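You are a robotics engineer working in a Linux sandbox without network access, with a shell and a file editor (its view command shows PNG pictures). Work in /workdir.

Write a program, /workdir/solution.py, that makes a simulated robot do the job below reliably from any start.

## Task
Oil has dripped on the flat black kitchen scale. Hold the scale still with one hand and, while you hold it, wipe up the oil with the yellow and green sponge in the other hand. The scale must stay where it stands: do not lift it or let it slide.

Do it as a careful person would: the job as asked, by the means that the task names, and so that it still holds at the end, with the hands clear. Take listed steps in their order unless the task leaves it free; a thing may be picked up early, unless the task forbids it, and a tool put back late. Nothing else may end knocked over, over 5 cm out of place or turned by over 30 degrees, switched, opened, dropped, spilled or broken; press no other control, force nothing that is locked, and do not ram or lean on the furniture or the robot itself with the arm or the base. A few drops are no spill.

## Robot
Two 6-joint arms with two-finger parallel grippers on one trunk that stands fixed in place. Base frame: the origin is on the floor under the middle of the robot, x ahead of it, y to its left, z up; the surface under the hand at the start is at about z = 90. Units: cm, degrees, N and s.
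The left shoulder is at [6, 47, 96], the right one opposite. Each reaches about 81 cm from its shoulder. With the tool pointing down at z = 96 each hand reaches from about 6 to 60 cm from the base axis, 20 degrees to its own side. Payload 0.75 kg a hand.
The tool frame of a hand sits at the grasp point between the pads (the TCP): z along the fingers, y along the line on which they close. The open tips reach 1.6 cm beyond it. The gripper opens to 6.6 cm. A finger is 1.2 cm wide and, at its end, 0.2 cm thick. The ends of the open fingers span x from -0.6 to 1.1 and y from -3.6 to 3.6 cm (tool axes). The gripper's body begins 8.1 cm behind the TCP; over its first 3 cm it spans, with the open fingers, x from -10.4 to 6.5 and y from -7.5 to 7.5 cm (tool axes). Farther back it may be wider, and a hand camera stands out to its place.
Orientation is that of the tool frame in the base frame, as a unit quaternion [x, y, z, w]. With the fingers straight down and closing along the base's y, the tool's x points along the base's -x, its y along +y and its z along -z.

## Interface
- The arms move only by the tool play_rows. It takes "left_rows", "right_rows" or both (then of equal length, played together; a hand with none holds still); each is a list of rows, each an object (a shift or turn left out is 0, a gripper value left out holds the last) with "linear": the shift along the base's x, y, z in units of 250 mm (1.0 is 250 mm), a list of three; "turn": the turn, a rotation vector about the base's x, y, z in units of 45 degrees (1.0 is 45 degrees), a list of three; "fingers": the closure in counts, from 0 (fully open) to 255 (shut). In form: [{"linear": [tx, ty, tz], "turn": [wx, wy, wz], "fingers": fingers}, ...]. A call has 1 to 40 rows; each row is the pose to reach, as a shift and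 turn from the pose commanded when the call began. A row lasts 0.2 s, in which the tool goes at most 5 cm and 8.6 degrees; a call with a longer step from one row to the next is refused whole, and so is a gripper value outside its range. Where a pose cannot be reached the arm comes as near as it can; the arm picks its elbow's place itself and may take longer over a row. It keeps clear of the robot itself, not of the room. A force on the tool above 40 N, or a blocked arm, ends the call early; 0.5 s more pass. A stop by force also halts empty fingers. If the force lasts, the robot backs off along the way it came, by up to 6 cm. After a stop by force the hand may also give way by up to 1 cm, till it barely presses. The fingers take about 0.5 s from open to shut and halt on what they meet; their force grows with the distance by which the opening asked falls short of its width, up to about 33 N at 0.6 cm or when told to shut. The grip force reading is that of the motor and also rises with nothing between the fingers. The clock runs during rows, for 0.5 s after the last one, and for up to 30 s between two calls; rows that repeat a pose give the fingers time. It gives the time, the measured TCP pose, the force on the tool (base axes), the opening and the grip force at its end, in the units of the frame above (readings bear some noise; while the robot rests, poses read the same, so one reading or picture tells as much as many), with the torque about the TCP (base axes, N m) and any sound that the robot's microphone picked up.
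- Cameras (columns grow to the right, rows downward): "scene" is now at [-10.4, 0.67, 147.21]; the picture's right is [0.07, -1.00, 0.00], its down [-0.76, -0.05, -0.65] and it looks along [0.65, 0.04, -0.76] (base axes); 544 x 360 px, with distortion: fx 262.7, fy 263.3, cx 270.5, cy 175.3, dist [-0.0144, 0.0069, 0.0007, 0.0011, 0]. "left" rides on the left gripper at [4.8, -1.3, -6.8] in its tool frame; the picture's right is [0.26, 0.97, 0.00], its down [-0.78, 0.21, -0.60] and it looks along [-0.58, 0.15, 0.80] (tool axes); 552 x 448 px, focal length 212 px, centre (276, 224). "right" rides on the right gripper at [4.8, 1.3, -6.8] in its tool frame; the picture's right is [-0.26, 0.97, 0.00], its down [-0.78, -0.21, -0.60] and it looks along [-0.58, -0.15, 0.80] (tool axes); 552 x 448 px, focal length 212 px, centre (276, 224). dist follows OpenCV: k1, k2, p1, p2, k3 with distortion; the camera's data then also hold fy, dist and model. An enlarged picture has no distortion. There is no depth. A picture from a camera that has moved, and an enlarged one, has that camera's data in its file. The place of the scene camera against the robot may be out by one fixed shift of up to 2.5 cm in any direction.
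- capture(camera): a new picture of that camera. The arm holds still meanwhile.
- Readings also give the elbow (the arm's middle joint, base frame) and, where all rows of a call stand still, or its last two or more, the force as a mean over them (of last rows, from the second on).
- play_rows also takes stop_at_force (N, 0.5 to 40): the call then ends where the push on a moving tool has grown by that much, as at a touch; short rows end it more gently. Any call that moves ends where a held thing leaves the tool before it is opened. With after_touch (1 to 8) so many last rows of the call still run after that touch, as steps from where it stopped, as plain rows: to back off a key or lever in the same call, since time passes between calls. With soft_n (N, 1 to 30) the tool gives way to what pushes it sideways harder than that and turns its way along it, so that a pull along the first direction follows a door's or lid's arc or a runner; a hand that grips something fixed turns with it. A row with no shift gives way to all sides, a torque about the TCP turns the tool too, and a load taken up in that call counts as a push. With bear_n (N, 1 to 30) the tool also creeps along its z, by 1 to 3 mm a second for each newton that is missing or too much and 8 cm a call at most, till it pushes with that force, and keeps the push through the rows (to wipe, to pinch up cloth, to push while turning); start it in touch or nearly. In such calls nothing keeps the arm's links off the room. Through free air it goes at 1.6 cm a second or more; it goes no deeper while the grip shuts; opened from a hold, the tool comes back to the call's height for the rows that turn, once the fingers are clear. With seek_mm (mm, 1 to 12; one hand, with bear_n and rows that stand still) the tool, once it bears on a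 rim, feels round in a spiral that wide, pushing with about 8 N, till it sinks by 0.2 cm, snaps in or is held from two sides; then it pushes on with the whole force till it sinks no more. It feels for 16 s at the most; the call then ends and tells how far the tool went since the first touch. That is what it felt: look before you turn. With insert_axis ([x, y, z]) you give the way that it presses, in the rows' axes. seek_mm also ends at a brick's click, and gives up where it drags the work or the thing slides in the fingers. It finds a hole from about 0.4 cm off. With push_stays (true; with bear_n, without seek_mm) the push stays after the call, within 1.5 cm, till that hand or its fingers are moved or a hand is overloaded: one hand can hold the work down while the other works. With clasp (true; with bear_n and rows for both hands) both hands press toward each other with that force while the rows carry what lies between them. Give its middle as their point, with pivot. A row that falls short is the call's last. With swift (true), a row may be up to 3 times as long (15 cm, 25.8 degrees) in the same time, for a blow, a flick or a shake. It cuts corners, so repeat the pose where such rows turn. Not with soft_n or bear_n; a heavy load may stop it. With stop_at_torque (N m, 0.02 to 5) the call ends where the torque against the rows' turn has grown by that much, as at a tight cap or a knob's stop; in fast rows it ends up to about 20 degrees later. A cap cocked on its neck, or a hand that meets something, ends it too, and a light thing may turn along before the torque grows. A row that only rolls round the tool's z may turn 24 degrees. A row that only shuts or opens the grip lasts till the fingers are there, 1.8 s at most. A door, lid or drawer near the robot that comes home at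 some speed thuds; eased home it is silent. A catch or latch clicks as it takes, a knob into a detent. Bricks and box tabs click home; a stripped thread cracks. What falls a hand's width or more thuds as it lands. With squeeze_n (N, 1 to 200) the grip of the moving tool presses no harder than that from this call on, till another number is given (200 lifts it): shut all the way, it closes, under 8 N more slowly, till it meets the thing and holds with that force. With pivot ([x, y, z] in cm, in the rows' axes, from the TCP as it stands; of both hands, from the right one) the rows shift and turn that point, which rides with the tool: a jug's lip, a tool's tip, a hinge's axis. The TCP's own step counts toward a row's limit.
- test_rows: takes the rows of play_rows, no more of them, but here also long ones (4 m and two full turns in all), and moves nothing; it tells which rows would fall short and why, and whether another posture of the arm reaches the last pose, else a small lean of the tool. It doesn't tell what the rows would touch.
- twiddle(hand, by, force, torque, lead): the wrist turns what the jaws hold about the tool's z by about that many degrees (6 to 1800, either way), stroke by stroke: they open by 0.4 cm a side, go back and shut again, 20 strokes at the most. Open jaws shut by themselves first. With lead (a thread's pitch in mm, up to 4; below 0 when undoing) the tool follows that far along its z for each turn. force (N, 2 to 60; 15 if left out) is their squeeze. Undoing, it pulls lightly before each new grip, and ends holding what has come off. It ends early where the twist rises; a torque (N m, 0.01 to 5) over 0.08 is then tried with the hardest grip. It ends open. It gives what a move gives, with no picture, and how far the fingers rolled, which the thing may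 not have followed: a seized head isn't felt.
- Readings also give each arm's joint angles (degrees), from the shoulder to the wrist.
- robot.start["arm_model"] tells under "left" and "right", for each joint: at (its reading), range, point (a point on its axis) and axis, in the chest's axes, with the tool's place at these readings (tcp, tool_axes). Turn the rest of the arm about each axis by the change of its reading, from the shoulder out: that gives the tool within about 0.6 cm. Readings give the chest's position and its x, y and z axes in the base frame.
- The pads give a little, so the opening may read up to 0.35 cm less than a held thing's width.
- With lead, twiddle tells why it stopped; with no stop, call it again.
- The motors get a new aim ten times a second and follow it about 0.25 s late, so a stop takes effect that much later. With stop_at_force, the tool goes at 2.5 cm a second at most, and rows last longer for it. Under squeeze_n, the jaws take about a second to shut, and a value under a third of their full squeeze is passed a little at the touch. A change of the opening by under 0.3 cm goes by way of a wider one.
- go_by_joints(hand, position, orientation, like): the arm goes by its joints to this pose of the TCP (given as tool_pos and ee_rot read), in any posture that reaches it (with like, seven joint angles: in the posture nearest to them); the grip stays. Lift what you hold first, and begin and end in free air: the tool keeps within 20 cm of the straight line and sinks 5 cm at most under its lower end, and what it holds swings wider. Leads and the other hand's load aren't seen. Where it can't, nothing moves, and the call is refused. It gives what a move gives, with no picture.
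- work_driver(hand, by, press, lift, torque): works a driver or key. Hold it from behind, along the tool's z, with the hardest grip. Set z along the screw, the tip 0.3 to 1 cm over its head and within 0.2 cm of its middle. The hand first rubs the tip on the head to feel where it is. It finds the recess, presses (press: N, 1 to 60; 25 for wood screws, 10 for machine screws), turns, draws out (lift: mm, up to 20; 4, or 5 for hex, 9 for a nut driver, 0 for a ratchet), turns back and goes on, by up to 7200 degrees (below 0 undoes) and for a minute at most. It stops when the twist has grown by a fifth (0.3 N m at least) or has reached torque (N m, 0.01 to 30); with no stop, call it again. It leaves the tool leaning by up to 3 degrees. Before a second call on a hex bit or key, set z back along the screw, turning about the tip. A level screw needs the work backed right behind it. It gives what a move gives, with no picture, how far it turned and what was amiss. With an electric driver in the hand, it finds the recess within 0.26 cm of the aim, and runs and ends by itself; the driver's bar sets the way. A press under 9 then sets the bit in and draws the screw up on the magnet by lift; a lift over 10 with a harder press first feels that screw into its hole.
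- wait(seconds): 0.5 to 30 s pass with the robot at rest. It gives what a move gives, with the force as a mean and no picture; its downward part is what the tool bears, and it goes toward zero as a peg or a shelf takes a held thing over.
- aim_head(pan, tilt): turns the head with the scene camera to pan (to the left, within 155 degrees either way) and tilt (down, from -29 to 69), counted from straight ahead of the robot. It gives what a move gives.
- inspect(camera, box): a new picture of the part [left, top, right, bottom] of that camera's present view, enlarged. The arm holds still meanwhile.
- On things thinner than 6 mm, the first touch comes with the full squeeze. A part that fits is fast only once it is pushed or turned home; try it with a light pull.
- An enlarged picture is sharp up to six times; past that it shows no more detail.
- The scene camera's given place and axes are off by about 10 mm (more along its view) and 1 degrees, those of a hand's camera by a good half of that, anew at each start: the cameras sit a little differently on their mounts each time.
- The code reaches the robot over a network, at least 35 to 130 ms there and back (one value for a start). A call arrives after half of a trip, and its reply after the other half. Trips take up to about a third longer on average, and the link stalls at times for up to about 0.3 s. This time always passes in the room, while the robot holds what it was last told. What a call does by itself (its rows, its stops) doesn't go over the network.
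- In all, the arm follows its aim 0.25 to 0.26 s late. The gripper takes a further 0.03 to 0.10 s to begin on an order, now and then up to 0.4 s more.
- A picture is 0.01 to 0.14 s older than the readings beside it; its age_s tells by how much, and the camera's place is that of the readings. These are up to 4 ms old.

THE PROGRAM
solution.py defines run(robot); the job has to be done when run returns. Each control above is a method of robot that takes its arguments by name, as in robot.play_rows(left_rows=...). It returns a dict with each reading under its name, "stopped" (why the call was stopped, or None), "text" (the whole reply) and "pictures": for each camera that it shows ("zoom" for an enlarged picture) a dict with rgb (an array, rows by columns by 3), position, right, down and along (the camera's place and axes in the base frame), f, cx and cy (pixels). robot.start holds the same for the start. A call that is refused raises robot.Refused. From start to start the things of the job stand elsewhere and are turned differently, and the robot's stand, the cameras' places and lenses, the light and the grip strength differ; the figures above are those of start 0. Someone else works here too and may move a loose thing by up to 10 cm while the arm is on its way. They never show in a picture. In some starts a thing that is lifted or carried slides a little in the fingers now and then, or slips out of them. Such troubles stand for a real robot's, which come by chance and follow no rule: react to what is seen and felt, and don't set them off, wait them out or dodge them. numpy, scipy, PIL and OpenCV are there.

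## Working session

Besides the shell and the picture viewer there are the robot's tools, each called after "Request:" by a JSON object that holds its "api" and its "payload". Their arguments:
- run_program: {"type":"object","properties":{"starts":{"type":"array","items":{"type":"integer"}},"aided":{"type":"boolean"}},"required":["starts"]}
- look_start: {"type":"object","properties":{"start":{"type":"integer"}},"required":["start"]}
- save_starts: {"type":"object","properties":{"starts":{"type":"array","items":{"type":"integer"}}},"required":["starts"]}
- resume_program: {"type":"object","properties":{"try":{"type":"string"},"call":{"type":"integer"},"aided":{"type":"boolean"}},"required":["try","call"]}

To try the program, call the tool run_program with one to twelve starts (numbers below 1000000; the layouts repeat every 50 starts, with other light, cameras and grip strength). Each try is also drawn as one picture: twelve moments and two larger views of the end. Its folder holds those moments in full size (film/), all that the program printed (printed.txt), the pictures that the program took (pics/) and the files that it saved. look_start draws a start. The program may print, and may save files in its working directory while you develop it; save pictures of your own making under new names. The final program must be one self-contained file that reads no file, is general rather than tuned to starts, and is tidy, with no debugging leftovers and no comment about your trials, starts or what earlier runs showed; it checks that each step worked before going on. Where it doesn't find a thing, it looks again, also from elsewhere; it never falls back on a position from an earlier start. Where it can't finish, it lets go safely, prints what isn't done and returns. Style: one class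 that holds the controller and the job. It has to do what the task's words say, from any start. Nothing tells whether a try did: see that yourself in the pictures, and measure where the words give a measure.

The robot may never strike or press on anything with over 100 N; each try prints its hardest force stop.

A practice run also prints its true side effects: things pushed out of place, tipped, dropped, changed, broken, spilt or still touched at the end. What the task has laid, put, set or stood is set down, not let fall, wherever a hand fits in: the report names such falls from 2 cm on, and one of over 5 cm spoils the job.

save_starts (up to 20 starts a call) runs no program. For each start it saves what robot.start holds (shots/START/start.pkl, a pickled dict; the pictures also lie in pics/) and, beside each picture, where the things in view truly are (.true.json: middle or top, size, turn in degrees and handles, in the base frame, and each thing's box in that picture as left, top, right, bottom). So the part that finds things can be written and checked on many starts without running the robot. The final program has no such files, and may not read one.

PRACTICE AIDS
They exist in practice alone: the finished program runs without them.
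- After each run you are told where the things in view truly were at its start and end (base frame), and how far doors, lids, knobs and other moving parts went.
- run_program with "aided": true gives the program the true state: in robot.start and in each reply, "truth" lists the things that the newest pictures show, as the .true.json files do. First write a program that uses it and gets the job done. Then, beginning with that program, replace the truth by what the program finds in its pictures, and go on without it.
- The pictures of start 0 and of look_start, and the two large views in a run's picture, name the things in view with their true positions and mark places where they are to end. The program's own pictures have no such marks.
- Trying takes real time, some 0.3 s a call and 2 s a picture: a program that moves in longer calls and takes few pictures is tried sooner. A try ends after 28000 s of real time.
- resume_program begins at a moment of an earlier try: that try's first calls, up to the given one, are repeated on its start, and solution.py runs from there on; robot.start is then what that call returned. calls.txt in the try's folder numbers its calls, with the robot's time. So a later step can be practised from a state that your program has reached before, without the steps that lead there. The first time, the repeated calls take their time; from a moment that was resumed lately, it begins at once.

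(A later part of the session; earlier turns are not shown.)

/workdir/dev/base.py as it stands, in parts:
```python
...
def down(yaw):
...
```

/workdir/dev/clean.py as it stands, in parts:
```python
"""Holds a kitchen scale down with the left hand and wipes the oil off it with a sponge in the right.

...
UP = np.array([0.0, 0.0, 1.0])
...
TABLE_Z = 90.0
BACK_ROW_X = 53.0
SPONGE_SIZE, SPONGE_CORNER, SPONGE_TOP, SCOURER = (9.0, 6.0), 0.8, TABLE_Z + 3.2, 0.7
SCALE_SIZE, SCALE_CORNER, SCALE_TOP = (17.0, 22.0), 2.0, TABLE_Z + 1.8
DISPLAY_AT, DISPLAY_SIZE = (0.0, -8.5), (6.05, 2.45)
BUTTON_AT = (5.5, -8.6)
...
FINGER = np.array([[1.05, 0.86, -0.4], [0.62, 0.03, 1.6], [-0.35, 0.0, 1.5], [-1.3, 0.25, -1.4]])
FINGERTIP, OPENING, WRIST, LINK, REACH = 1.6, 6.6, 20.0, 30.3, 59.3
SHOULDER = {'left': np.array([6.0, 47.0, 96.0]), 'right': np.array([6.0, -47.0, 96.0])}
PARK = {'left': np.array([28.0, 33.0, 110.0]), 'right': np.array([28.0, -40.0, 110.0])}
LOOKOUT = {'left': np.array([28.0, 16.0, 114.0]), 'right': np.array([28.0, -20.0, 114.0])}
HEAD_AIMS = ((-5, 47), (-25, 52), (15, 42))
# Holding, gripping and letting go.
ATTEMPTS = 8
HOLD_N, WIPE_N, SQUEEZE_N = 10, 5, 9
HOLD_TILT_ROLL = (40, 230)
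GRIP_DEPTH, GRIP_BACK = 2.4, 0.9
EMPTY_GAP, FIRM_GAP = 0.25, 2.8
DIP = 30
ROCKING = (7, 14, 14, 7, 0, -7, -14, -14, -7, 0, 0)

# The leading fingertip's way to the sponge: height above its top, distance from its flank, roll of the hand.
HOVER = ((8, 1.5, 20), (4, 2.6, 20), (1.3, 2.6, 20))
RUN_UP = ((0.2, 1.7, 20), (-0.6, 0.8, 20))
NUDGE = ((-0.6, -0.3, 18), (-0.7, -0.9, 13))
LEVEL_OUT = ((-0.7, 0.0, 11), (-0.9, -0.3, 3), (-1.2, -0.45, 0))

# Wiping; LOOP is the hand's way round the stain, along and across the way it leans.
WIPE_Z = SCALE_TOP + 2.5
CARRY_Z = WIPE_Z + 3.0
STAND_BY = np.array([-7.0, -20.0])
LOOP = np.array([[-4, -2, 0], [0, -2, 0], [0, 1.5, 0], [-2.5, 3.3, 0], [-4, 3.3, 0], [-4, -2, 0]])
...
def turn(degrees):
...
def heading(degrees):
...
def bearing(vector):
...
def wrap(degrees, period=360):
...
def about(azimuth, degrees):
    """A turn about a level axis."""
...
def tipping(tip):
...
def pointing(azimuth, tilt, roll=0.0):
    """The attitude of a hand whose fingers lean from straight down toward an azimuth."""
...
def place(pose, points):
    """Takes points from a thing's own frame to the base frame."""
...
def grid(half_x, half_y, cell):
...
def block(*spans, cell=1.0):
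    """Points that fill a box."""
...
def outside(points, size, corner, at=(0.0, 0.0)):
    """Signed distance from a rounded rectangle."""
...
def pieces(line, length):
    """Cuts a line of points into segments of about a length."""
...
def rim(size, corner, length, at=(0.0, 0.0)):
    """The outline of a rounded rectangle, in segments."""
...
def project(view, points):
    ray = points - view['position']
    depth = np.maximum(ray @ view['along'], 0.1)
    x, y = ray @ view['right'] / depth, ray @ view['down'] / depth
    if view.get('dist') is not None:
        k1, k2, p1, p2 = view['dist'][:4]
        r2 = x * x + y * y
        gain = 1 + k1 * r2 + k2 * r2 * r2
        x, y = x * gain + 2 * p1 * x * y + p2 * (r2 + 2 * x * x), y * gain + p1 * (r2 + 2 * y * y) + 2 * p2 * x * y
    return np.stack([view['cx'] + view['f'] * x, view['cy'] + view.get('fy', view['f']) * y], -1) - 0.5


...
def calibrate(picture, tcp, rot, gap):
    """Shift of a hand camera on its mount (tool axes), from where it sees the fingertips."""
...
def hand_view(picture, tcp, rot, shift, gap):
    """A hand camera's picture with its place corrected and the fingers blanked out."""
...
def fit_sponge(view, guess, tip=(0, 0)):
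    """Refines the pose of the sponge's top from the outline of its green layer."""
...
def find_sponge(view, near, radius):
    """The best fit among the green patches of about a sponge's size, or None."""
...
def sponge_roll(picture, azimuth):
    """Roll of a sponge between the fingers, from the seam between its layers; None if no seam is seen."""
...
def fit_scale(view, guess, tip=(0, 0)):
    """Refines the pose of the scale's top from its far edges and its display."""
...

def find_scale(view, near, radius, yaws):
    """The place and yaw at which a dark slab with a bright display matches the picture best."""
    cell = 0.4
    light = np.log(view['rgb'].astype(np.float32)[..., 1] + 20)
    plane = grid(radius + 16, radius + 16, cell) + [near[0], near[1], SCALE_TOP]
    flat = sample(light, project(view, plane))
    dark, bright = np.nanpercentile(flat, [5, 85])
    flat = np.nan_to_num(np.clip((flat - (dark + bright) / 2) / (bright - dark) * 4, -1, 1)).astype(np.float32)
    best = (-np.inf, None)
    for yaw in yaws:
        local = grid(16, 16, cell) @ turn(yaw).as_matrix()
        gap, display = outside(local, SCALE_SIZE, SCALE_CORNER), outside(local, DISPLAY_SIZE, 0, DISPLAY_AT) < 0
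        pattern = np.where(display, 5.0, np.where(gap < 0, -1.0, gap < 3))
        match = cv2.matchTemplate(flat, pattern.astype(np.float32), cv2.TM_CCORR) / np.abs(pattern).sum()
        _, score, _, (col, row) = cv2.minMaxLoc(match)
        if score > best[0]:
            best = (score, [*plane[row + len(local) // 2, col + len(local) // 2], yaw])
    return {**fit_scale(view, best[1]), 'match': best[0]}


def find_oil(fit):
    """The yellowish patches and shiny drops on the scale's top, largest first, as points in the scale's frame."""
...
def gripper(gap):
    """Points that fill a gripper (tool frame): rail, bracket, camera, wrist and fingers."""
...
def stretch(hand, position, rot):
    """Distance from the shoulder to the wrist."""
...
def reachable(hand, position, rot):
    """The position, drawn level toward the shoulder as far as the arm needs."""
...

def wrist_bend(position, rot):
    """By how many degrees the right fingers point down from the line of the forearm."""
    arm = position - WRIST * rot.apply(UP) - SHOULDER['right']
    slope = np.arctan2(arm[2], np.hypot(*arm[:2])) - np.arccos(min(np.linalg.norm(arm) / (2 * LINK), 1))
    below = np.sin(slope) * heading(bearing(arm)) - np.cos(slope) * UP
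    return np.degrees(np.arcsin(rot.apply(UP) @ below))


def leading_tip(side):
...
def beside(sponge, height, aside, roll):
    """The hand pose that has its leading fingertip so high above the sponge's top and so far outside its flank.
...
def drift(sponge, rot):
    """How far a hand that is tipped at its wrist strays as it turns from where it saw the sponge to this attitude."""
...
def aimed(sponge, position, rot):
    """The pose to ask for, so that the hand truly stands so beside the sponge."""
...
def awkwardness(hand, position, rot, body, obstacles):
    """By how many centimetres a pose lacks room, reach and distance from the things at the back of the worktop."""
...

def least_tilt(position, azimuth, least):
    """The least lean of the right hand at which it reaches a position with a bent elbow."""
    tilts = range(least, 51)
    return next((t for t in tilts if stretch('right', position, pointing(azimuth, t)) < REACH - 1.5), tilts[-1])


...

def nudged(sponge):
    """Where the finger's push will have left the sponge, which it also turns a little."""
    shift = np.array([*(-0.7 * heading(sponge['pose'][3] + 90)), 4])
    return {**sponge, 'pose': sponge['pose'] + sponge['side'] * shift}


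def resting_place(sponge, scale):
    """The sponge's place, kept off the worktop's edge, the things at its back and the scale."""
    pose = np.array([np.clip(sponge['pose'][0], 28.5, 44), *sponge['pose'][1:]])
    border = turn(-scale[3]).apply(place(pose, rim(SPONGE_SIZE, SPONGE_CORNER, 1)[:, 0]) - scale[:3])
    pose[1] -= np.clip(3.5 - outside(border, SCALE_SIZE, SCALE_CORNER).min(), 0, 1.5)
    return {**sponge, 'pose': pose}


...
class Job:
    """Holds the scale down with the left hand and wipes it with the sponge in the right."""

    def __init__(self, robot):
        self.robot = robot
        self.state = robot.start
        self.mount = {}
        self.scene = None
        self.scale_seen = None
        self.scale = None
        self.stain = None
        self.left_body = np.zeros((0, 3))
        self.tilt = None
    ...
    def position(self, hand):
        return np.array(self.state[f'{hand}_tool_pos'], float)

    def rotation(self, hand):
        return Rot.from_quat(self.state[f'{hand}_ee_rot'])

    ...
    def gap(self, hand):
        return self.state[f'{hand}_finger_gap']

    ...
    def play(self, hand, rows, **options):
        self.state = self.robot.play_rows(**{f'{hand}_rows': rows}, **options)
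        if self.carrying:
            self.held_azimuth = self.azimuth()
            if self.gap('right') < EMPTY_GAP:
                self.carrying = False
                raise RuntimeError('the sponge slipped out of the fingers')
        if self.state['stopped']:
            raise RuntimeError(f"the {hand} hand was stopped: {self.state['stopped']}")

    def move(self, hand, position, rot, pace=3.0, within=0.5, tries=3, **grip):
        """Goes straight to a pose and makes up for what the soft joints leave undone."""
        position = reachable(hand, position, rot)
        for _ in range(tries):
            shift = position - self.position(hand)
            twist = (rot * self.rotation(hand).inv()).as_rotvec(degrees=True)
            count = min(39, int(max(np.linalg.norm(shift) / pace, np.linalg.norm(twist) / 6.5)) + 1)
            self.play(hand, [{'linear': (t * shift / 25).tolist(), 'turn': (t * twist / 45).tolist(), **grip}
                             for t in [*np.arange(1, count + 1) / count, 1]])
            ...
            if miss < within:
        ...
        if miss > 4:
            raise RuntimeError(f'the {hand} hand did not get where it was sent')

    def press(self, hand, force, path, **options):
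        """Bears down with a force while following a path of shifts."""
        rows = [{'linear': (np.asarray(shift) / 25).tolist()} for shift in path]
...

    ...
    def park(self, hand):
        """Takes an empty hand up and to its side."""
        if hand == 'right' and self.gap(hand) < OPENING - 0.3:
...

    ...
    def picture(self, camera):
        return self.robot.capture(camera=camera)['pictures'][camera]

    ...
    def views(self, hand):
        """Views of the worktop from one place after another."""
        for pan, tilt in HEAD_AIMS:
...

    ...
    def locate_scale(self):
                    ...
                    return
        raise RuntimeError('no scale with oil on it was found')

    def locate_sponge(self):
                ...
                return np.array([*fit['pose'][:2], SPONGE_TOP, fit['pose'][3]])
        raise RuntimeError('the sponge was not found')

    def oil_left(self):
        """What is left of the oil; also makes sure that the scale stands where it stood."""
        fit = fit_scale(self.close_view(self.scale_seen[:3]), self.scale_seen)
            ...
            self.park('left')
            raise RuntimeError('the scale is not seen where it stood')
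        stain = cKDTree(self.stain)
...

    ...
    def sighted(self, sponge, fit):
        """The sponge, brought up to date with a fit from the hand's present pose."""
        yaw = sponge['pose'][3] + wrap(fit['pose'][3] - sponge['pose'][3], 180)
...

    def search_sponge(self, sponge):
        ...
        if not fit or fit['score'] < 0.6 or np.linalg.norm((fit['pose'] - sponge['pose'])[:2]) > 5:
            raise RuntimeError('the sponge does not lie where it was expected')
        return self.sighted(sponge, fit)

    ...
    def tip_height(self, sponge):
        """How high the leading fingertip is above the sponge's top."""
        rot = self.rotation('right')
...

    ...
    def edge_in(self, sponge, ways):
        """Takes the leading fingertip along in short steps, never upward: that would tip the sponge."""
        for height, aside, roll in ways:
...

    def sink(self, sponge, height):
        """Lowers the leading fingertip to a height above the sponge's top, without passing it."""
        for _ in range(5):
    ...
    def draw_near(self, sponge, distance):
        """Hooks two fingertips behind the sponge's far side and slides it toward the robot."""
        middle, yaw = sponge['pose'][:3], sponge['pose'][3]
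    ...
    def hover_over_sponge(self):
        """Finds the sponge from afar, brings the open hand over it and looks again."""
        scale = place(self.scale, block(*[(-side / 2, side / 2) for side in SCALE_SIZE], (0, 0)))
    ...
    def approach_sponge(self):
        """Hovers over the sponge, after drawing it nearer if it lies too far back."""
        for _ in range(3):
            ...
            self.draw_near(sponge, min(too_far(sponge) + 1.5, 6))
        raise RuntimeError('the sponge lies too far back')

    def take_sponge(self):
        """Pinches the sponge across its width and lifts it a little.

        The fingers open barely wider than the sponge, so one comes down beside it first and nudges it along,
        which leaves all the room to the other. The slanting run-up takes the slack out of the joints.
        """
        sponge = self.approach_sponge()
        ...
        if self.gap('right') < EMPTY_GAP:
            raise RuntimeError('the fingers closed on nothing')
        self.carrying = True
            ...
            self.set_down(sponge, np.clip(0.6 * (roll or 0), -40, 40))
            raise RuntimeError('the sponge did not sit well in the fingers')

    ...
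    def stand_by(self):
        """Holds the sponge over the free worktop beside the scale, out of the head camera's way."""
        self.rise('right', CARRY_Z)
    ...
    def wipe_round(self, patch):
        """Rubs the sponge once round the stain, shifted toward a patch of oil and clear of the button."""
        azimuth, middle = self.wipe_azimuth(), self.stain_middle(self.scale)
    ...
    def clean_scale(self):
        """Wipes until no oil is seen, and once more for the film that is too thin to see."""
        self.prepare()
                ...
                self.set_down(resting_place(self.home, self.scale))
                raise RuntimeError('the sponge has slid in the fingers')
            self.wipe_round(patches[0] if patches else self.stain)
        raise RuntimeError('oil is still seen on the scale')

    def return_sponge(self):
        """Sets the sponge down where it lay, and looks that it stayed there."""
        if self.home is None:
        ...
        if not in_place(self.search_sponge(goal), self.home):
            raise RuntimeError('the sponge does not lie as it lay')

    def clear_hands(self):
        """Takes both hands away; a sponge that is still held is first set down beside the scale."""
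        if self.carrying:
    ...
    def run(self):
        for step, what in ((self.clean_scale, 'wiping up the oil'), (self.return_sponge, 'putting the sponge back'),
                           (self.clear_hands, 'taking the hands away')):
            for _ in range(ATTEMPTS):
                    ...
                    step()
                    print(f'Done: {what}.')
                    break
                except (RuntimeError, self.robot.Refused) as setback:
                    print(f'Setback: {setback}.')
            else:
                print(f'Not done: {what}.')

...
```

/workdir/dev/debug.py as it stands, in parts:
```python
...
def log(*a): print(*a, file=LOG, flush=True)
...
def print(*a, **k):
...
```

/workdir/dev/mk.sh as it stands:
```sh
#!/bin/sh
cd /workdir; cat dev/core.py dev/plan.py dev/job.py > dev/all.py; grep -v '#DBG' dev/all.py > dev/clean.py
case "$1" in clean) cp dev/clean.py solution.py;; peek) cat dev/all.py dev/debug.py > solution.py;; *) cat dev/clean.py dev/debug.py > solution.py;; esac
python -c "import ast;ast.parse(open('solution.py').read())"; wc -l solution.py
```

Request:
{"api": "resume_program", "payload": {"try": "036_start45", "call": 290, "aided": true}}

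```text
start 45: the program ran to its end; ended at 451 s after 14 calls; force stops 0; side effects: kitchen scale is still touched; picture: runs/043_start45/film.png
truly, at the start (base frame, cm): sponge middle [51.6, -15.7, 91.6]; kitchen scale middle [48.3, 4.1, 90.9], turned 100.0 degrees; kitchen scale tare button middle [55.8, 11.0, 91.9], slid to -0.0 (shut 0.0, open 0.2); probe thermometer middle [63.0, -92.1, 90.9], turned -90.0 degrees
truly, at the end (base frame, cm): sponge middle [45.2, -17.5, 91.6]; kitchen scale middle [48.5, 4.0, 90.9], turned 101.0 degrees; kitchen scale tare button middle [56.0, 11.0, 91.9], slid to -0.0 (shut 0.0, open 0.2); jug of lye solution middle [69.0, 30.0, 97.2], turned 110.0 degrees; saucepan of soap batter middle [73.5, -31.4, 96.3], turned -90.0 degrees; cordless stick blender middle [72.5, -38.5, 108.5], turned -90.0 degrees; splash goggles middle [61.6, 49.1, 91.9], turned -87.0 degrees; lab beaker middle [85.0, 10.2, 94.7], turned -90.0 degrees
truly, parts that move: kitchen scale tare button slides from 0 (shut) to 2 (open) mm: -0 at the start, -0 to -0 on the way, -0 at the end
still tips [[47.1, -13.8, 94.9], [41.6, -17.5, 94.6]] ([44.8, -16.9, 94.0], 98.0) 
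to tips [[47.1, -13.8, 92.6], [41.6, -17.5, 92.2]] ([45.2, -17.3, 92.3], 94.7) 
to tips [[47.1, -13.8, 91.8], [41.7, -17.5, 91.4]] ([45.3, -17.2, 91.9], 93.8) 
to tips [[47.1, -13.7, 91.5], [41.7, -17.4, 91.1]] ([45.3, -17.2, 91.6], 93.2) 
to tips [[47.1, -13.8, 91.2], [41.7, -17.5, 90.7]] ([45.3, -17.3, 91.6], 93.2) 
to tips [[46.9, -14.0, 91.6], [41.5, -17.7, 91.2]] ([45.1, -17.5, 91.6], 93.2) 
to tips [[46.9, -14.0, 92.2], [41.5, -17.7, 91.9]] ([45.2, -17.5, 91.6], 93.2) 
to tips [[46.9, -14.0, 92.5], [41.5, -17.7, 92.2]] ([45.2, -17.5, 91.6], 93.2) 
to tips [[46.9, -14.0, 93.8], [41.4, -17.7, 93.6]] ([45.2, -17.5, 91.6], 93.2) 
to tips [[46.9, -14.0, 94.5], [41.5, -17.7, 94.3]] ([45.2, -17.5, 91.6], 93.2)
```

```bash
cd /workdir && for f in core plan job; do cp dev/$f.py dev/${f}_v36.py; done; python - <<'E'
import glob,re,collections
m=collections.defaultdict(float)
for f in glob.glob('runs/0[23]*/log.txt'):
    for l in open(f):
        r=re.match(r'\d+ \S+ (\S+) ([lr]) \[.*?\] st (\S+)',l)
        if r: m[r.group(1)]=max(m[r.group(1)],float(r.group(3)))
print({k:v for k,v in m.items() if v>57})
E
python - <<'E'
import re
def sub(s,a,b,n=1):
    assert s.count(a)>=1,a
    if n: assert s.count(a)==n,(a,s.count(a))
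    return s.replace(a,b)
p='/workdir/dev/core.py'; s=open(p).read()
s=sub(s,'"""Holds a kitchen scale down with the left hand and wipes the oil off it with a sponge in the right.','"""Holds a kitchen scale down with one hand and wipes the oil off it with a sponge in the other.')
s=sub(s,"FINGERTIP, OPENING, WRIST, LINK, REACH = 1.6, 6.6, 20.0, 30.3, 59.3\n","FINGERTIP, OPENING, WRIST, LINK = 1.6, 6.6, 20.0, 30.3\nREACH, EASY_REACH, WIPING_REACH = 58.5, 57.8, 75.5\nSIDE, OTHER = {'left': 1, 'right': -1}, {'left': 'right', 'right': 'left'}\n")
s=sub(s,"ATTEMPTS = 8\n","")
s=sub(s,"HOLD_TILT_ROLL = (40, 230)\n","")
s=sub(s,"ROCKING = (7, 14, 14, 7, 0, -7, -14, -14, -7, 0, 0)\n","ROCKING = (5, 10, 10, 5, 0, -5, -10, -10, -5, 0, 0)\nHAND_OVER, HAND_OVER_TILT = (32.0, 0.0), 40\n")
s=sub(s,"# Wiping; LOOP is the hand's way round the stain, along and across the way it leans.","# Wiping; LOOP is the hand's way round the stain, along the way it leans and away from its own side.")
s=sub(s,"STAND_BY = np.array([-7.0, -20.0])","STAND_BY = {'left': np.array([-7.0, 20.0]), 'right': np.array([-7.0, -20.0])}")
s=sub(s,"def find_scale(view, near, radius, yaws):","def find_scale(view, near, spans, yaws):")
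s=sub(s,"plane = grid(radius + 16, radius + 16, cell)","plane = grid(spans[0] + 16, spans[1] + 16, cell)")
open(p,'w').write(s)

p='/workdir/dev/plan.py'; s=open(p).read()
s=sub(s,'''def wrist_bend(position, rot):
    """By how many degrees the right fingers point down from the line of the forearm."""
    arm = position - WRIST * rot.apply(UP) - SHOULDER['right']''','''def wrist_bend(hand, position, rot):
    """By how many degrees the fingers point down from the line of the forearm."""
    arm = position - WRIST * rot.apply(UP) - SHOULDER[hand]''')
a=s.index('def least_tilt'); b=s.index('def nudged')
s=s[:a]+'''def least_tilt(hand, position, azimuth, least, most=50):
    """The least lean of a hand at which it reaches a position with a bent elbow."""
    return next((t for t in range(least, most) if stretch(hand, position, pointing(azimuth, t)) < EASY_REACH), most)


def choose_tilt(hand, oil):
    """The lean of the hand that wipes."""
    azimuth = bearing(oil - SHOULDER[hand])
    return least_tilt(hand, oil - 0.7 * heading(azimuth) + 2.5 * UP, azimuth, 32)


def wiping_loop(hand, azimuth):
    return turn(azimuth).apply(LOOP * [1, -SIDE[hand], 1])


def choose_hold(hand, scale, oil, tilt, eye):
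    """Spot near the rim (scale frame) and hand orientation that keep clear of the wiping hand and of the view."""
    azimuth = bearing(oil - SHOULDER[OTHER[hand]])
    other = pointing(azimuth, tilt).apply(gripper(3.2))
    wiper = np.concatenate([turn(azimuth).apply(block((-3, 6), (-3, 3), (0, 3.2))), other + 2 * UP, other + 4.5 * UP])
    sight = [oil + block((-2, 2), (-2, 2), (0, 0), cell=2) + t * (eye - oil) for t in np.arange(0, 0.5, 0.02)]
    obstacles = cKDTree(np.concatenate([wiper + oil + corner for corner in wiping_loop(OTHER[hand], azimuth)] + sight))
    body, options = gripper(0), []
    for spot in rim(np.array(SCALE_SIZE) - 3.8, 0.4, 2.0)[:, 0]:
        at = place(scale, spot)
        if np.linalg.norm(spot[:2] - BUTTON_AT) < 5 or SIDE[hand] * (at[1] - oil[1]) < 0:
            continue
        on_display = outside(spot, DISPLAY_SIZE, 0, DISPLAY_AT) < 1.8
        for swing in (60, 45, 30, 15, 5):
            lean = bearing(at - SHOULDER[hand]) - SIDE[hand] * swing
            slant = least_tilt(hand, at - 1.2 * heading(lean) + UP, lean, 40, 53)
            rot = pointing(lean, slant, SIDE[hand] * (190 + slant))
            position = at - FINGERTIP * rot.apply(UP)
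            cost = awkwardness(hand, position, rot, body, obstacles) + 5 * max(stretch(hand, position, rot) - REACH, 0)
            options.append((cost + abs(wrap(lean - bearing(scale[:3] - at))) / 60 + 2.5 * on_display, spot, rot))
    return min(options, key=lambda option: option[0])[1:]


def choose_grasp(hand, pose, tilt, obstacles, liked=None):
    """The sponge as the job knows it: its pose, turned the way the hand leans, that lean and the leading finger."""
    radial = bearing(pose[:3] - SHOULDER[hand])

    def cost(azimuth):
        twist = abs(wrap(azimuth - radial))
        flipped = liked is not None and abs(wrap(azimuth - liked)) > 90
        return (awkwardness(hand, pose[:3], pointing(azimuth, tilt), gripper(OPENING), obstacles)
                + twist / 100 + max(twist - 115, 0) / 2 + 3 * flipped)

    def bend():
        return min(wrist_bend(hand, *beside(sponge, *way)) for way in (RUN_UP[0], (-GRIP_DEPTH, 0, 0)))

    azimuth = min((pose[3], pose[3] + 180), key=cost)
    sponge = {'pose': np.array([*pose[:3], azimuth]), 'tip': np.zeros(2), 'axis': -UP,
              'tilt': tilt, 'side': 1 if wrap(azimuth - radial) > 0 else -1}
    while bend() < 8 < sponge['tilt']:
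        sponge['tilt'] -= 1
    return sponge


def too_far(hand, sponge):
    """By how much the sponge has to come nearer, for the arm's reach and the things at the back of the worktop."""
    position, rot = beside(sponge, -GRIP_DEPTH, -1.5, 0)
    behind = (position + rot.apply(gripper(OPENING)))[:, 0].max() - BACK_ROW_X - 1
    return max(1.4 * behind, stretch(hand, position, rot) - EASY_REACH)


'''+s[b:]
a=s.index('def resting_place')
s=s[:a]+'''def laid(sponge, x, y, yaw):
    """The sponge as it would lie elsewhere on the worktop."""
    return {**sponge, 'pose': np.array([x, y, sponge['pose'][2], yaw])}


def resting_place(sponge, scale):
    """The sponge's place, shifted a little away from the worktop's edge, the things at its back and the scale."""
    x, y, z, yaw = sponge['pose']
    x += np.clip(np.clip(x, 28.5, 44) - x, -3, 3)
    border = place(np.array([x, y, z, yaw]), rim(SPONGE_SIZE, SPONGE_CORNER, 1)[:, 0])
    room = outside(turn(-scale[3]).apply(border - scale[:3]), SCALE_SIZE, SCALE_CORNER).min()
    return laid(sponge, x, y + np.sign(y - scale[1]) * np.clip(3.5 - room, 0, 1.5), yaw)


def lies_flat(fit, sponge, height):
    """Whether a fit shows the sponge level and with its top at about a height."""
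    return bool(fit and fit['score'] > 0.65 and np.linalg.norm(fit['tip'] - sponge['tip']) < 8
                and abs(fit['pose'][2] - height) < 1.2)


def in_place(sponge, home):
    """Whether the sponge lies on the worktop about as it lay at first."""
    offset = sponge['pose'] - home['pose']
    return np.linalg.norm(offset[:2]) < 4.5 and offset[2] < 1.5 and abs(wrap(offset[3], 180)) < 27
'''
open(p,'w').write(s)
E
cat > dev/job.py <<'E'


class Job:
    """Holds the scale down with the left hand and wipes it with the sponge in the right.

    Where the oil is beyond the right arm's reach the hands swap parts, and the right one hands the sponge over.
    """

    def __init__(self, robot):
        self.robot = robot
        self.state = robot.start
        self.mount = {}
        self.scene = None
        self.scale_seen = None
        self.scale = None
        self.stain = None
        self.holder = 'left'
        self.holder_body = np.zeros((0, 3))
        self.hand = 'right'  # the hand that has the sponge in its charge
        self.tilt = None
        self.home = {}  # the sponge as each hand first found it
        self.carrying = False
        self.held_azimuth = None

    # Controller

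    def position(self, hand):
        return np.array(self.state[f'{hand}_tool_pos'], float)

    def rotation(self, hand):
        return Rot.from_quat(self.state[f'{hand}_ee_rot'])

    def azimuth(self):
        """Which way the fingers with the sponge lean."""
        return bearing(self.rotation(self.hand).apply([0, 1, 0])) - 90

    def gap(self, hand):
        return self.state[f'{hand}_finger_gap']

    def holding(self):
        return bool(self.state.get(f'{self.holder}_still pressing with'))

    def play(self, hand, rows, **options):
        self.state = self.robot.play_rows(**{f'{hand}_rows': rows}, **options)
        if self.carrying:
            self.held_azimuth = self.azimuth()
            if self.gap(self.hand) < EMPTY_GAP:
                self.carrying = False
                raise RuntimeError('the sponge slipped out of the fingers')
        if self.state['stopped']:
            raise RuntimeError(f"the {hand} hand was stopped: {self.state['stopped']}")

    def move(self, hand, position, rot, pace=3.0, within=0.5, tries=3, **grip):
        """Goes straight to a pose and makes up for what the soft joints leave undone."""
        position = reachable(hand, position, rot)
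        for _ in range(tries):
            shift = position - self.position(hand)
            twist = (rot * self.rotation(hand).inv()).as_rotvec(degrees=True)
            count = min(39, int(max(np.linalg.norm(shift) / pace, np.linalg.norm(twist) / 6.5)) + 1)
            self.play(hand, [{'linear': (t * shift / 25).tolist(), 'turn': (t * twist / 45).tolist(), **grip}
                             for t in [*np.arange(1, count + 1) / count, 1]])
            miss = np.linalg.norm(position - self.position(hand))
            if miss < within:
                return
        if miss > 4:
            raise RuntimeError(f'the {hand} hand did not get where it was sent')

    def press(self, hand, force, path, **options):
        """Bears down with a force while following a path of shifts."""
        rows = [{'linear': (np.asarray(shift) / 25).tolist()} for shift in path]
        self.play(hand, rows, bear_n=force, insert_axis=[0, 0, -1], **options)

    def rise(self, hand, height):
        x, y, z = self.position(hand)
        if z < height - 0.6:
            self.move(hand, np.array([x, y, height]), self.rotation(hand), pace=1.5, within=0.8, tries=4)

    def park(self, hand):
        """Takes an empty hand up and to its side."""
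        if hand == self.hand and self.gap(hand) < OPENING - 0.3:
            self.play(hand, [{'fingers': 0}] * 3)
        self.rise(hand, TABLE_Z + 12)
        turned = (self.rotation(hand) * pointing(0, 0).inv()).magnitude() > 0.1
        if turned or np.linalg.norm(self.position(hand) - PARK[hand]) > 2:
            self.move(hand, PARK[hand], pointing(0, 0), within=2, fingers=0)

    def make_way(self):
        """The left hand gets to the sponge's place only with the right one out of the way."""
        if self.hand == 'left':
            self.park('right')

    # Seeing

    def picture(self, camera):
        return self.robot.capture(camera=camera)['pictures'][camera]

    def look(self, hand):
        return hand_view(self.picture(hand), self.position(hand), self.rotation(hand), self.mount[hand], self.gap(hand))

    def views(self, hand):
        """Views of the worktop from one place after another."""
        for pan, tilt in HEAD_AIMS:
            self.robot.aim_head(pan=pan, tilt=tilt)
            self.scene = self.picture('scene')
            yield self.scene
        self.move(hand, LOOKOUT[hand], pointing(0, 0), within=2)
        view = self.look(hand)
        self.park(hand)
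        yield view

    def close_view(self, at):
        middle = project(self.scene, at)
        half = np.array([20, 13.3]) * self.scene['f'] / ((at - self.scene['position']) @ self.scene['along'])
        box = np.clip([middle - half, middle + half], 0, self.scene['rgb'].shape[1::-1])
        return self.robot.inspect(camera='scene', box=box.astype(int).ravel().tolist())['pictures']['zoom']

    def locate_scale(self):
        for view in self.views(self.holder):
            fit = find_scale(view, (44, 5), (20, 32), range(0, 360, 5))
            if fit['score'] > 0.6 and fit['match'] > 0.5:
                fit = fit_scale(self.close_view(fit['pose'][:3]), fit['pose'])
                if fit['score'] < 0.5:
                    continue
                self.scale_seen = fit['pose']
                self.scale = np.array([*fit['pose'][:2], SCALE_TOP, fit['pose'][3]])
                patches = find_oil(fit)
                if self.stain is None and patches and len(patches[0]) > 100:
                    self.stain = patches[0]
                if self.stain is not None:
                    return
        raise RuntimeError('no scale with oil on it was found')

    def locate_sponge(self):
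        for view in self.views(self.hand):
            fit = find_sponge(view, (38, -10), 36) if self.hand == 'right' else find_sponge(view, (38, 20), 30)
            if fit and fit['score'] > 0.7:
                return np.array([*fit['pose'][:2], SPONGE_TOP, fit['pose'][3]])
        raise RuntimeError('the sponge was not found')

    def oil_left(self):
        """What is left of the oil; also makes sure that the scale stands where it stood."""
        fit = fit_scale(self.close_view(self.scale_seen[:3]), self.scale_seen)
        if fit['score'] < 0.4 or np.linalg.norm(fit['pose'][:2] - self.scale_seen[:2]) > 1.5:
            self.park(self.holder)
            raise RuntimeError('the scale is not seen where it stood')
        stain = cKDTree(self.stain)
        return [patch for patch in find_oil(fit) if stain.query(patch)[0].min() < 1.5]

    # The job

    def prepare(self):
        """Parks the hands, measures how their cameras sit and gives each its part."""
        for hand in PARK:
            if hand not in self.mount:
                self.park(hand)
                shift, score = calibrate(self.picture(hand), self.position(hand), self.rotation(hand), self.gap(hand))
                self.mount[hand] = shift if score > 0.5 else np.zeros(3)
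        if self.tilt is None:
            self.locate_scale()
            if np.linalg.norm(self.stain_middle() - SHOULDER['right']) > WIPING_REACH:
                self.holder, self.tilt = 'right', HAND_OVER_TILT

    def stain_middle(self):
        return place(self.scale, (self.stain.min(0) + self.stain.max(0)) / 2)

    def hold_scale(self):
        """Sets the shut fingers on the scale near its rim and leaves them pressing down."""
        hand = self.holder
        if self.carrying:
            self.stand_by()
        else:
            self.park(self.hand)
        self.park(hand)
        self.locate_scale()
        pose, oil, fit = self.scale, self.stain_middle(), None
        spot, rot = choose_hold(hand, pose, oil, self.tilt or choose_tilt(self.hand, oil), self.scene['position'])
        offset = -FINGERTIP * rot.apply(UP)
        for height in (13, 6):
            self.move(hand, place(pose, spot) + offset + height * UP, rot, within=1)
            view, yaws = self.look(hand), pose[3] + np.arange(-8, 9, 4)
            fit = fit_scale(view, pose, fit['tip']) if fit else find_scale(view, pose, (6, 6), yaws)
            if fit['score'] < 0.6 or abs(fit['pose'][2] - SCALE_TOP) > 2:
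                raise RuntimeError(f'the {hand} camera does not see the scale where it was expected')
            pose = fit['pose']
        self.play(hand, [{'fingers': 255}] * 3)
        touch = place(pose, spot) + offset
        self.move(hand, touch + 1.2 * UP, rot, pace=1.2, within=0.4)
        self.press(hand, HOLD_N, np.zeros((14, 3)), push_stays=True)
        if not self.holding() or abs(self.position(hand)[2] - touch[2]) > 1.2:
            self.park(hand)
            raise RuntimeError(f'the {hand} fingers did not come to rest on the scale')
        self.scale = np.array([*pose[:2], SCALE_TOP, pose[3]])
        self.holder_body = self.position(hand) + rot.apply(gripper(0))
        self.tilt = self.tilt or choose_tilt(self.hand, self.stain_middle())

    def sighted(self, sponge, fit):
        """The sponge, brought up to date with a fit from the hand's present pose."""
        yaw = sponge['pose'][3] + wrap(fit['pose'][3] - sponge['pose'][3], 180)
        return {**sponge, 'pose': np.array([*fit['pose'][:3], yaw]), 'tip': fit['tip'],
                'axis': self.rotation(self.hand).apply(UP)}

    def expected(self, sponge):
        """The pose in which the hand's camera should now see the sponge."""
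        return sponge['pose'] - [*drift(sponge, self.rotation(self.hand)), 0]

    def search_sponge(self, sponge):
        """Finds the sponge with the hand's camera, near where it should lie."""
        fit = find_sponge(self.look(self.hand), sponge['pose'], 14)
        if not fit or fit['score'] < 0.6 or np.linalg.norm((fit['pose'] - sponge['pose'])[:2]) > 5:
            raise RuntimeError('the sponge does not lie where it was expected')
        return self.sighted(sponge, fit)

    def follow_sponge(self, sponge):
        """Looks at the sponge from close by; it has to lie flat and very nearly as expected."""
        expected = self.expected(sponge)
        fit = fit_sponge(self.look(self.hand), expected, sponge['tip'])
        if not lies_flat(fit, sponge, expected[2]) or np.any(np.abs(fit['pose'] - expected) > [2.5, 2.5, 1.2, 25]):
            raise RuntimeError('the sponge has moved or tipped')
        return self.sighted(sponge, fit)

    def tip_height(self, sponge):
        """How high the leading fingertip is above the sponge's top."""
        finger = (tipping(sponge['tip']) * self.rotation(self.hand)).apply(leading_tip(sponge['side']))
        return self.position(self.hand)[2] + finger[2] - self.expected(sponge)[2]

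    def move_beside(self, sponge, way, **options):
        self.move(self.hand, *aimed(sponge, *beside(sponge, *way)), **options)

    def edge_in(self, sponge, ways):
        """Takes the leading fingertip along in short steps, never upward: that would tip the sponge."""
        for height, aside, roll in ways:
            self.move_beside(sponge, (min(height, self.tip_height(sponge)), aside, roll), pace=0.3, tries=1)

    def sink(self, sponge, height):
        """Lowers the leading fingertip to a height above the sponge's top, without passing it."""
        for _ in range(5):
            excess = self.tip_height(sponge) - height
            if excess < 0.3:
                return
            self.play(self.hand, [{'linear': [0, 0, -0.8 * excess * t / 25]} for t in (1 / 3, 2 / 3, 1, 1)])

    def draw_near(self, sponge, distance):
        """Hooks two fingertips behind the sponge's far side and slides it toward the robot."""
        middle, yaw = sponge['pose'][:3], sponge['pose'][3]
        quarters = round((bearing(middle - SHOULDER[self.hand]) / 2 - yaw) / 90)
        azimuth, half = yaw + 90 * quarters, SPONGE_SIZE[quarters % 2] / 2
        out = heading(azimuth)
        rot = pointing(azimuth, least_tilt(self.hand, middle + (half + 2) * out + 4 * UP, azimuth, 28))
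        self.move(self.hand, middle + 6 * UP, rot, within=1, fingers=150)
        edge = self.search_sponge(sponge)['pose'][:3] + half * out - FINGERTIP * rot.apply(UP)
        for beyond, height in ((2.8, 3), (2.8, 1), (2, -0.6), (1.5, -1.2), (1.6 - distance / 2, -1.4),
                               (1.6 - distance, -1.6), (3 - distance, -1), (3.5 - distance, 4)):
            self.move(self.hand, edge + beyond * out + height * UP, rot, pace=0.7, tries=1)

    def hover_over_sponge(self):
        """Finds the sponge from afar, brings the open hand over it and looks again."""
        self.make_way()
        self.park(self.hand)
        scale = place(self.scale, block(*[(-side / 2, side / 2) for side in SCALE_SIZE], (0, 0)))
        obstacles = cKDTree(np.concatenate([scale, self.holder_body]) if self.holding() else scale)
        sponge = choose_grasp(self.hand, self.locate_sponge(), self.tilt, obstacles, self.held_azimuth)
        self.move_beside(sponge, HOVER[0], within=1.5)
        return self.search_sponge(sponge)

    def approach_sponge(self):
        """Hovers over the sponge, after drawing it nearer if it lies too far back."""
        for _ in range(3):
            sponge = self.hover_over_sponge()
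            self.home.setdefault(self.hand, sponge)
            excess = too_far(self.hand, sponge)
            if excess <= 0:
                return sponge
            self.draw_near(sponge, min(excess + 1.5, 6))
        raise RuntimeError('the sponge lies too far back')

    def take_sponge(self):
        """Pinches the sponge across its width and lifts it a little.

        The fingers open barely wider than the sponge, so one comes down beside it first and nudges it along,
        which leaves all the room to the other. The slanting run-up takes the slack out of the joints.
        """
        sponge = self.approach_sponge()
        for way in HOVER[1:]:
            self.move_beside(sponge, way, pace=1.2, within=0.6, tries=2)
            sponge = self.follow_sponge(sponge)
        self.edge_in(sponge, RUN_UP)
        self.sink(sponge, RUN_UP[-1][0])
        self.edge_in(sponge, NUDGE)
        sponge = self.follow_sponge(nudged(sponge))
        self.edge_in(sponge, LEVEL_OUT)
        self.sink(sponge, -GRIP_DEPTH - 0.15)
        self.play(self.hand, [{'fingers': 255}] * 3, squeeze_n=SQUEEZE_N)
        if self.gap(self.hand) < EMPTY_GAP:
            raise RuntimeError('the fingers closed on nothing')
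        self.carrying = True
        self.rise(self.hand, max(CARRY_Z, self.position(self.hand)[2] + 4))
        roll = sponge_roll(self.picture(self.hand), self.azimuth())
        if roll is None or abs(roll) > 25 or not FIRM_GAP < self.gap(self.hand) < 5.8:
            self.set_down(sponge, np.clip(0.6 * (roll or 0), -40, 40))
            raise RuntimeError('the sponge did not sit well in the fingers')

    def set_down(self, sponge, roll=0.0):
        """Stands the sponge on its front edge and lets go, so that it sinks back flat; gives it as it then lies.

        A sponge that sits rolled in the grip is turned back by that roll, so that it cannot land on its side.
        """
        self.make_way()
        azimuth = sponge['pose'][3]
        position, rot = beside(sponge, -GRIP_DEPTH, (OPENING - SPONGE_SIZE[1]) / 2, 0)
        self.move(self.hand, *aimed(sponge, position + 4 * UP, rot), pace=2, within=1.5)
        edge = sponge['pose'][:3] + SPONGE_SIZE[0] / 2 * heading(azimuth) - (SPONGE_TOP - TABLE_Z) * UP
        dip = about(azimuth + 90, DIP) * about(azimuth, -roll)
        position, rot = edge + dip.apply(position - edge), dip * rot
        self.move(self.hand, *aimed(sponge, position + 2.2 * UP, rot), pace=2, within=1)
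        self.move(self.hand, *aimed(sponge, position + 0.3 * UP, rot), pace=0.8, tries=1)
        self.sink(sponge, (position + rot.apply(leading_tip(sponge['side'])) - sponge['pose'][:3])[2])
        return self.let_go(sponge)

    def let_go(self, sponge):
        """Opens the fingers and lifts them off. A sponge that clings to one is shed by sliding down its flank."""
        self.carrying = False
        self.play(self.hand, [{'fingers': 0}] * 4)
        for attempt in range(5):
            fit = self.lift_off(sponge)
            if fit:
                return self.sighted(sponge, fit)
            self.sink(sponge, -GRIP_DEPTH)
            if attempt:
                self.play(self.hand, [{'turn': (roll * heading(sponge['pose'][3]) / 45).tolist()} for roll in ROCKING])
        raise RuntimeError('the sponge does not come off the fingers')

    def lift_off(self, sponge):
        """Lifts the open fingers in steps; gives the sponge's fit, or None as soon as it does not lie flat."""
        for height in (-0.6, 1.5, 4.5):
            self.rise(self.hand, self.position(self.hand)[2] + height - self.tip_height(sponge))
            view, expected = self.look(self.hand), self.expected(sponge)
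            fit = fit_sponge(view, expected, sponge['tip'])
            if not lies_flat(fit, sponge, expected[2]):
                fit = find_sponge(view, expected, 10)
            if not lies_flat(fit, sponge, expected[2]):
                return None
        return fit

    def hand_over(self):
        """Lays the sponge down between the arms and gives it into the other hand's charge."""
        if not self.carrying:
            self.take_sponge()
        self.set_down(resting_place(laid(self.home[self.hand], *HAND_OVER, -90 * SIDE[self.hand]), self.scale))
        self.park(self.hand)
        self.hand, self.held_azimuth = OTHER[self.hand], None

    def wipe_azimuth(self):
        return bearing(self.stain_middle() - SHOULDER[self.hand])

    def stand_by(self):
        """Holds the sponge over the free worktop beside the scale, out of the head camera's way."""
        self.rise(self.hand, CARRY_Z)
        position = np.array([*(self.scale[:2] + STAND_BY[self.hand]), CARRY_Z])
        self.move(self.hand, position, pointing(self.wipe_azimuth(), self.tilt), pace=2, within=1)

    def wipe_round(self, patch):
        """Rubs the sponge once round the stain, shifted toward a patch of oil and clear of the button."""
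        azimuth, middle = self.wipe_azimuth(), self.stain_middle()
        rot = pointing(azimuth, self.tilt)
        toward = place(self.scale, (patch.min(0) + patch.max(0)) / 2) - middle
        corners = middle + toward * min(1, 1.5 / (np.linalg.norm(toward) + 1e-6)) + wiping_loop(self.hand, azimuth)
        away = corners - place(self.scale, np.array([*BUTTON_AT, 0]))
        lack = np.maximum(2.8 - outside(turn(-azimuth).apply(away), SPONGE_SIZE, SPONGE_CORNER), 0)
        corners += away * (lack / np.linalg.norm(away, axis=1))[:, None]
        corners = np.array([reachable(self.hand, np.array([x, y, WIPE_Z]), rot) for x, y, _ in corners])
        self.move(self.hand, corners[0] + (CARRY_Z - WIPE_Z) * UP, rot, pace=2, within=1)
        self.move(self.hand, corners[0] + 0.7 * UP, rot, pace=1, within=0.7)
        if not self.holding():
            raise RuntimeError(f'the {self.holder} hand no longer holds the scale')
        self.press(self.hand, WIPE_N, np.zeros((8, 3)))
        self.press(self.hand, WIPE_N, pieces(corners, 0.8)[:, 1] - corners[0])

    def clean_scale(self):
        """Wipes until no oil is seen, and once more for the film that is too thin to see."""
        self.prepare()
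        if self.hand == self.holder:
            self.hand_over()
        if self.hand == 'right' and not self.holding():
            self.hold_scale()
        if not self.carrying:
            self.take_sponge()
        if not self.holding():
            self.hold_scale()
        looked_clean = False
        for _ in range(7):
            self.stand_by()
            patches = self.oil_left()
            if looked_clean and not patches:
                return
            looked_clean = not patches
            if self.gap(self.hand) < FIRM_GAP:
                self.set_down(resting_place(self.home[self.hand], self.scale))
                raise RuntimeError('the sponge has slid in the fingers')
            self.wipe_round(patches[0] if patches else self.stain)
        raise RuntimeError('oil is still seen on the scale')

    def return_sponge(self):
        """Sets the sponge down where it lay, and looks that it stayed there."""
        if not self.home:
            return
        if self.hand == 'left':
            self.hand_over()
        home = self.home['right']
        if not self.carrying:
            if in_place(self.hover_over_sponge(), home):
                return
            self.take_sponge()
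        self.stand_by()
        if not in_place(self.set_down(resting_place(home, self.scale)), home):
            raise RuntimeError('the sponge does not lie as it lay')

    def clear_hands(self):
        """Takes both hands away; a sponge that is still held is first set down beside the scale."""
        if self.carrying:
            self.carrying = False
            self.rise(self.hand, CARRY_Z)
            self.set_down(laid(self.home[self.hand], *(self.scale[:2] + STAND_BY[self.hand]), self.wipe_azimuth()))
        self.park(OTHER[self.hand])
        self.park(self.hand)

    def run(self):
        for step, attempts, what in ((self.clean_scale, 8, 'wiping up the oil'),
                                     (self.return_sponge, 4, 'putting the sponge back'),
                                     (self.clear_hands, 4, 'taking the hands away')):
            for _ in range(attempts):
                try:
                    step()
                    print(f'Done: {what}.')
                    break
                except (RuntimeError, self.robot.Refused) as setback:
                    print(f'Setback: {setback}.')
            else:
                print(f'Not done: {what}.')


def run(robot):
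    Job(robot).run()
E
dev/mk.sh; awk 'length>120' dev/clean.py
```

```text
{'move<move_beside<edge_in': 57.1, 'move<rise<take_sponge': 58.2, 'move<set_down<return_sponge': 58.9, 'move<rise<set_down': 58.3, 'move<rise<park': 59.2, 'move<draw_near': 57.3}
997 solution.py
```

```bash
cd /workdir && python - <<'E'
p='dev/job.py'; s=open(p).read()
a="find_sponge(view, (38, -10), 36) if self.hand == 'right' else find_sponge(view, (38, 20), 30)"
assert a in s
s=s.replace(a,"find_sponge(view, (38, self.scale[1] + 10 * SIDE[self.hand]), 42)")
open(p,'w').write(s)
E
dev/mk.sh; sed -n 1,25p dev/ev3.py; cat runs/036_start40/pics/007_scene.json | head -c 900
```

```text
997 solution.py
import sys, glob, pickle, json; sys.path.insert(0,'dev')
from core import *
from PIL import Image
np.set_printoptions(precision=2, suppress=True, linewidth=200)
def load(f):
    v={k:(np.array(x) if isinstance(x,list) else x) for k,x in json.load(open(f[:-4]+'.json')).items()}
    v['rgb']=np.array(Image.open(f).convert('RGB')); return v
items=[]
for d in sorted(glob.glob('runs/007_*'))[:6]:
    items.append((sorted(glob.glob(d+'/pics/*scene.png'))[1],sorted(glob.glob(d+'/pics/*zoom.png'))[0]))
for n in ('041','060','079','097'): items.append(('runs/008_start3/pics/007_scene.png',f'runs/008_start3/pics/{n}_zoom.png'))
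tiles=[]
for a,b in items:
    sc=find_scale(load(a),(44,5),22,range(0,360,5)); v=load(b)
    f=find_scale(v,sc['pose'],4,sc['pose'][3]+np.arange(-8,9,4))
    g=grid(8.5,11,0.1)[::-1]
    rgb=np.nan_to_num(sample(v['rgb'],project(f['view'],place(f['pose'],g))))
    s=cv2.GaussianBlur(rgb,(0,0),1.5)
    c=(s[...,1]-s[...,2])/(s.mean(2)+10); inner=outside(g,(15,14),2,(0,2))<0
    c-=np.median(c[inner]); l=np.log(s.mean(2)+10); l-=np.median(l[inner])
    print(b,round(f['score'],2),'bg',np.median(rgb[inner],0),'ctr',np.median(rgb[75:95,75:95].reshape(-1,3),0),'c',np.median(c[75:95,75:95]).round(3),'mad',(1.48*np.median(abs(c[inner]))).round(4),'max',c[inner].max().round(3))
    tiles.append(np.vstack([np.clip(rgb*2.2,0,255),np.repeat(np.clip(128+c*700,0,255)[...,None],3,2),np.repeat(np.clip(128+l*400,0,255)[...,None],3,2)]).astype(np.uint8))
Image.fromarray(np.hstack(tiles)).save('dev/t.png')
{"position": [-10.04, -0.93, 147.69], "right": [-0.0871, -0.9962, 0.0], "down": [-0.728, 0.0637, -0.6826], "along": [0.68, -0.0595, -0.7308], "f": 229.3, "cx": 270.5, "cy": 175.3, "fy": 229.8, "dist": [-0.0144, 0.0069, 0.0007, 0.0011, 0], "model": "radial", "age_s": 0.043}
```

Request:
{"api": "run_program", "payload": {"starts": [40,45,49], "aided": true}}

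```text
start 40: the program ran to its end; ended at 233 s after 158 calls; force stops 0; side effects: none; picture: runs/044_start40/film.png
truly, at the start (base frame, cm): sponge middle [44.6, -8.1, 91.6]; kitchen scale middle [44.4, 25.0, 90.9], turned 54.0 degrees; kitchen scale tare button middle [54.6, 24.4, 91.9], slid to -0.0 (shut 0.0, open 0.2); cordless stick blender middle [67.5, -18.5, 108.5], turned -90.0 degrees; jug of lye solution middle [64.0, 50.0, 97.2], turned 110.0 degrees; saucepan of soap batter middle [68.5, -11.5, 96.3], turned -90.0 degrees; blender's run key middle [67.5, -18.5, 126.5], slid to -0.0 (shut 0.0, open 0.2)
truly, at the end (base frame, cm): sponge middle [44.3, -8.4, 91.6]; kitchen scale middle [44.4, 25.0, 90.9], turned 54.0 degrees; kitchen scale tare button middle [54.6, 24.4, 91.9], slid to -0.0 (shut 0.0, open 0.2); jug of lye solution middle [64.0, 50.0, 97.2], turned 110.0 degrees; cordless stick blender middle [67.5, -18.5, 108.5], turned -90.0 degrees
truly, parts that move: kitchen scale tare button slides from 0 (shut) to 2 (open) mm: -0 at the start, -0 to -0 on the way, -0 at the end; blender's run key slides from 0 (shut) to 2 (open) mm: -0 at the start, -0 to -0 on the way, -0 at the end
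Done: wiping up the oil.
Done: putting the sponge back.
Done: taking the hands away.

start 45: the program ran to its end; ended at 145 s after 98 calls; force stops 0; side effects: none; picture: runs/044_start45/film.png
truly, at the start (base frame, cm): sponge middle [51.6, -15.7, 91.6]; kitchen scale middle [48.3, 4.1, 90.9], turned 100.0 degrees; kitchen scale tare button middle [55.8, 11.0, 91.9], slid to -0.0 (shut 0.0, open 0.2); probe thermometer middle [63.0, -92.1, 90.9], turned -90.0 degrees
truly, at the end (base frame, cm): sponge middle [48.3, -16.7, 91.6]; kitchen scale middle [48.4, 4.0, 90.9], turned 100.0 degrees; splash goggles middle [61.6, 49.1, 91.9], turned -87.0 degrees; kitchen scale tare button middle [55.9, 11.0, 91.9], slid to -0.0 (shut 0.0, open 0.2); jug of lye solution middle [69.0, 30.0, 97.2], turned 110.0 degrees; cordless stick blender middle [72.5, -38.5, 108.5], turned -90.0 degrees
truly, parts that move: kitchen scale tare button slides from 0 (shut) to 2 (open) mm: -0 at the start, -0 to -0 on the way, -0 at the end
Done: wiping up the oil.
Done: putting the sponge back.
Done: taking the hands away.

start 49: the program ran to its end; ended at 112 s after 78 calls; force stops 0; side effects: none; picture: runs/044_start49/film.png
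truly, at the start (base frame, cm): sponge middle [33.7, -32.5, 91.6]; kitchen scale middle [42.7, 1.7, 90.9], turned -12.0 degrees; kitchen scale tare button middle [46.3, -7.9, 91.9], slid to -0.0 (shut 0.0, open 0.2); cordless stick blender middle [67.5, -43.5, 108.5], turned -90.0 degrees; saucepan of soap batter middle [68.5, -36.5, 96.3], turned -90.0 degrees; jug of lye solution middle [64.0, 25.0, 97.2], turned 110.0 degrees
truly, at the end (base frame, cm): sponge middle [33.4, -32.6, 91.6]; kitchen scale middle [42.8, 1.6, 90.9], turned -12.0 degrees; splash goggles middle [56.6, 44.1, 91.9], turned -87.0 degrees; cordless stick blender middle [67.5, -43.5, 108.5], turned -90.0 degrees; jug of lye solution middle [64.0, 25.0, 97.2], turned 110.0 degrees; kitchen scale tare button middle [46.3, -8.0, 91.9], slid to -0.0 (shut 0.0, open 0.2); lid middle [68.0, 49.0, 113.3], turned -70.0 degrees; saucepan of soap batter middle [68.5, -36.5, 96.3], turned -90.0 degrees; bottle of olive oil middle [68.0, 49.0, 101.9], turned -70.0 degrees
truly, parts that move: kitchen scale tare button slides from 0 (shut) to 2 (open) mm: -0 at the start, -0 to -0 on the way, -0 at the end
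Done: wiping up the oil.
Done: putting the sponge back.
Done: taking the hands away.
```

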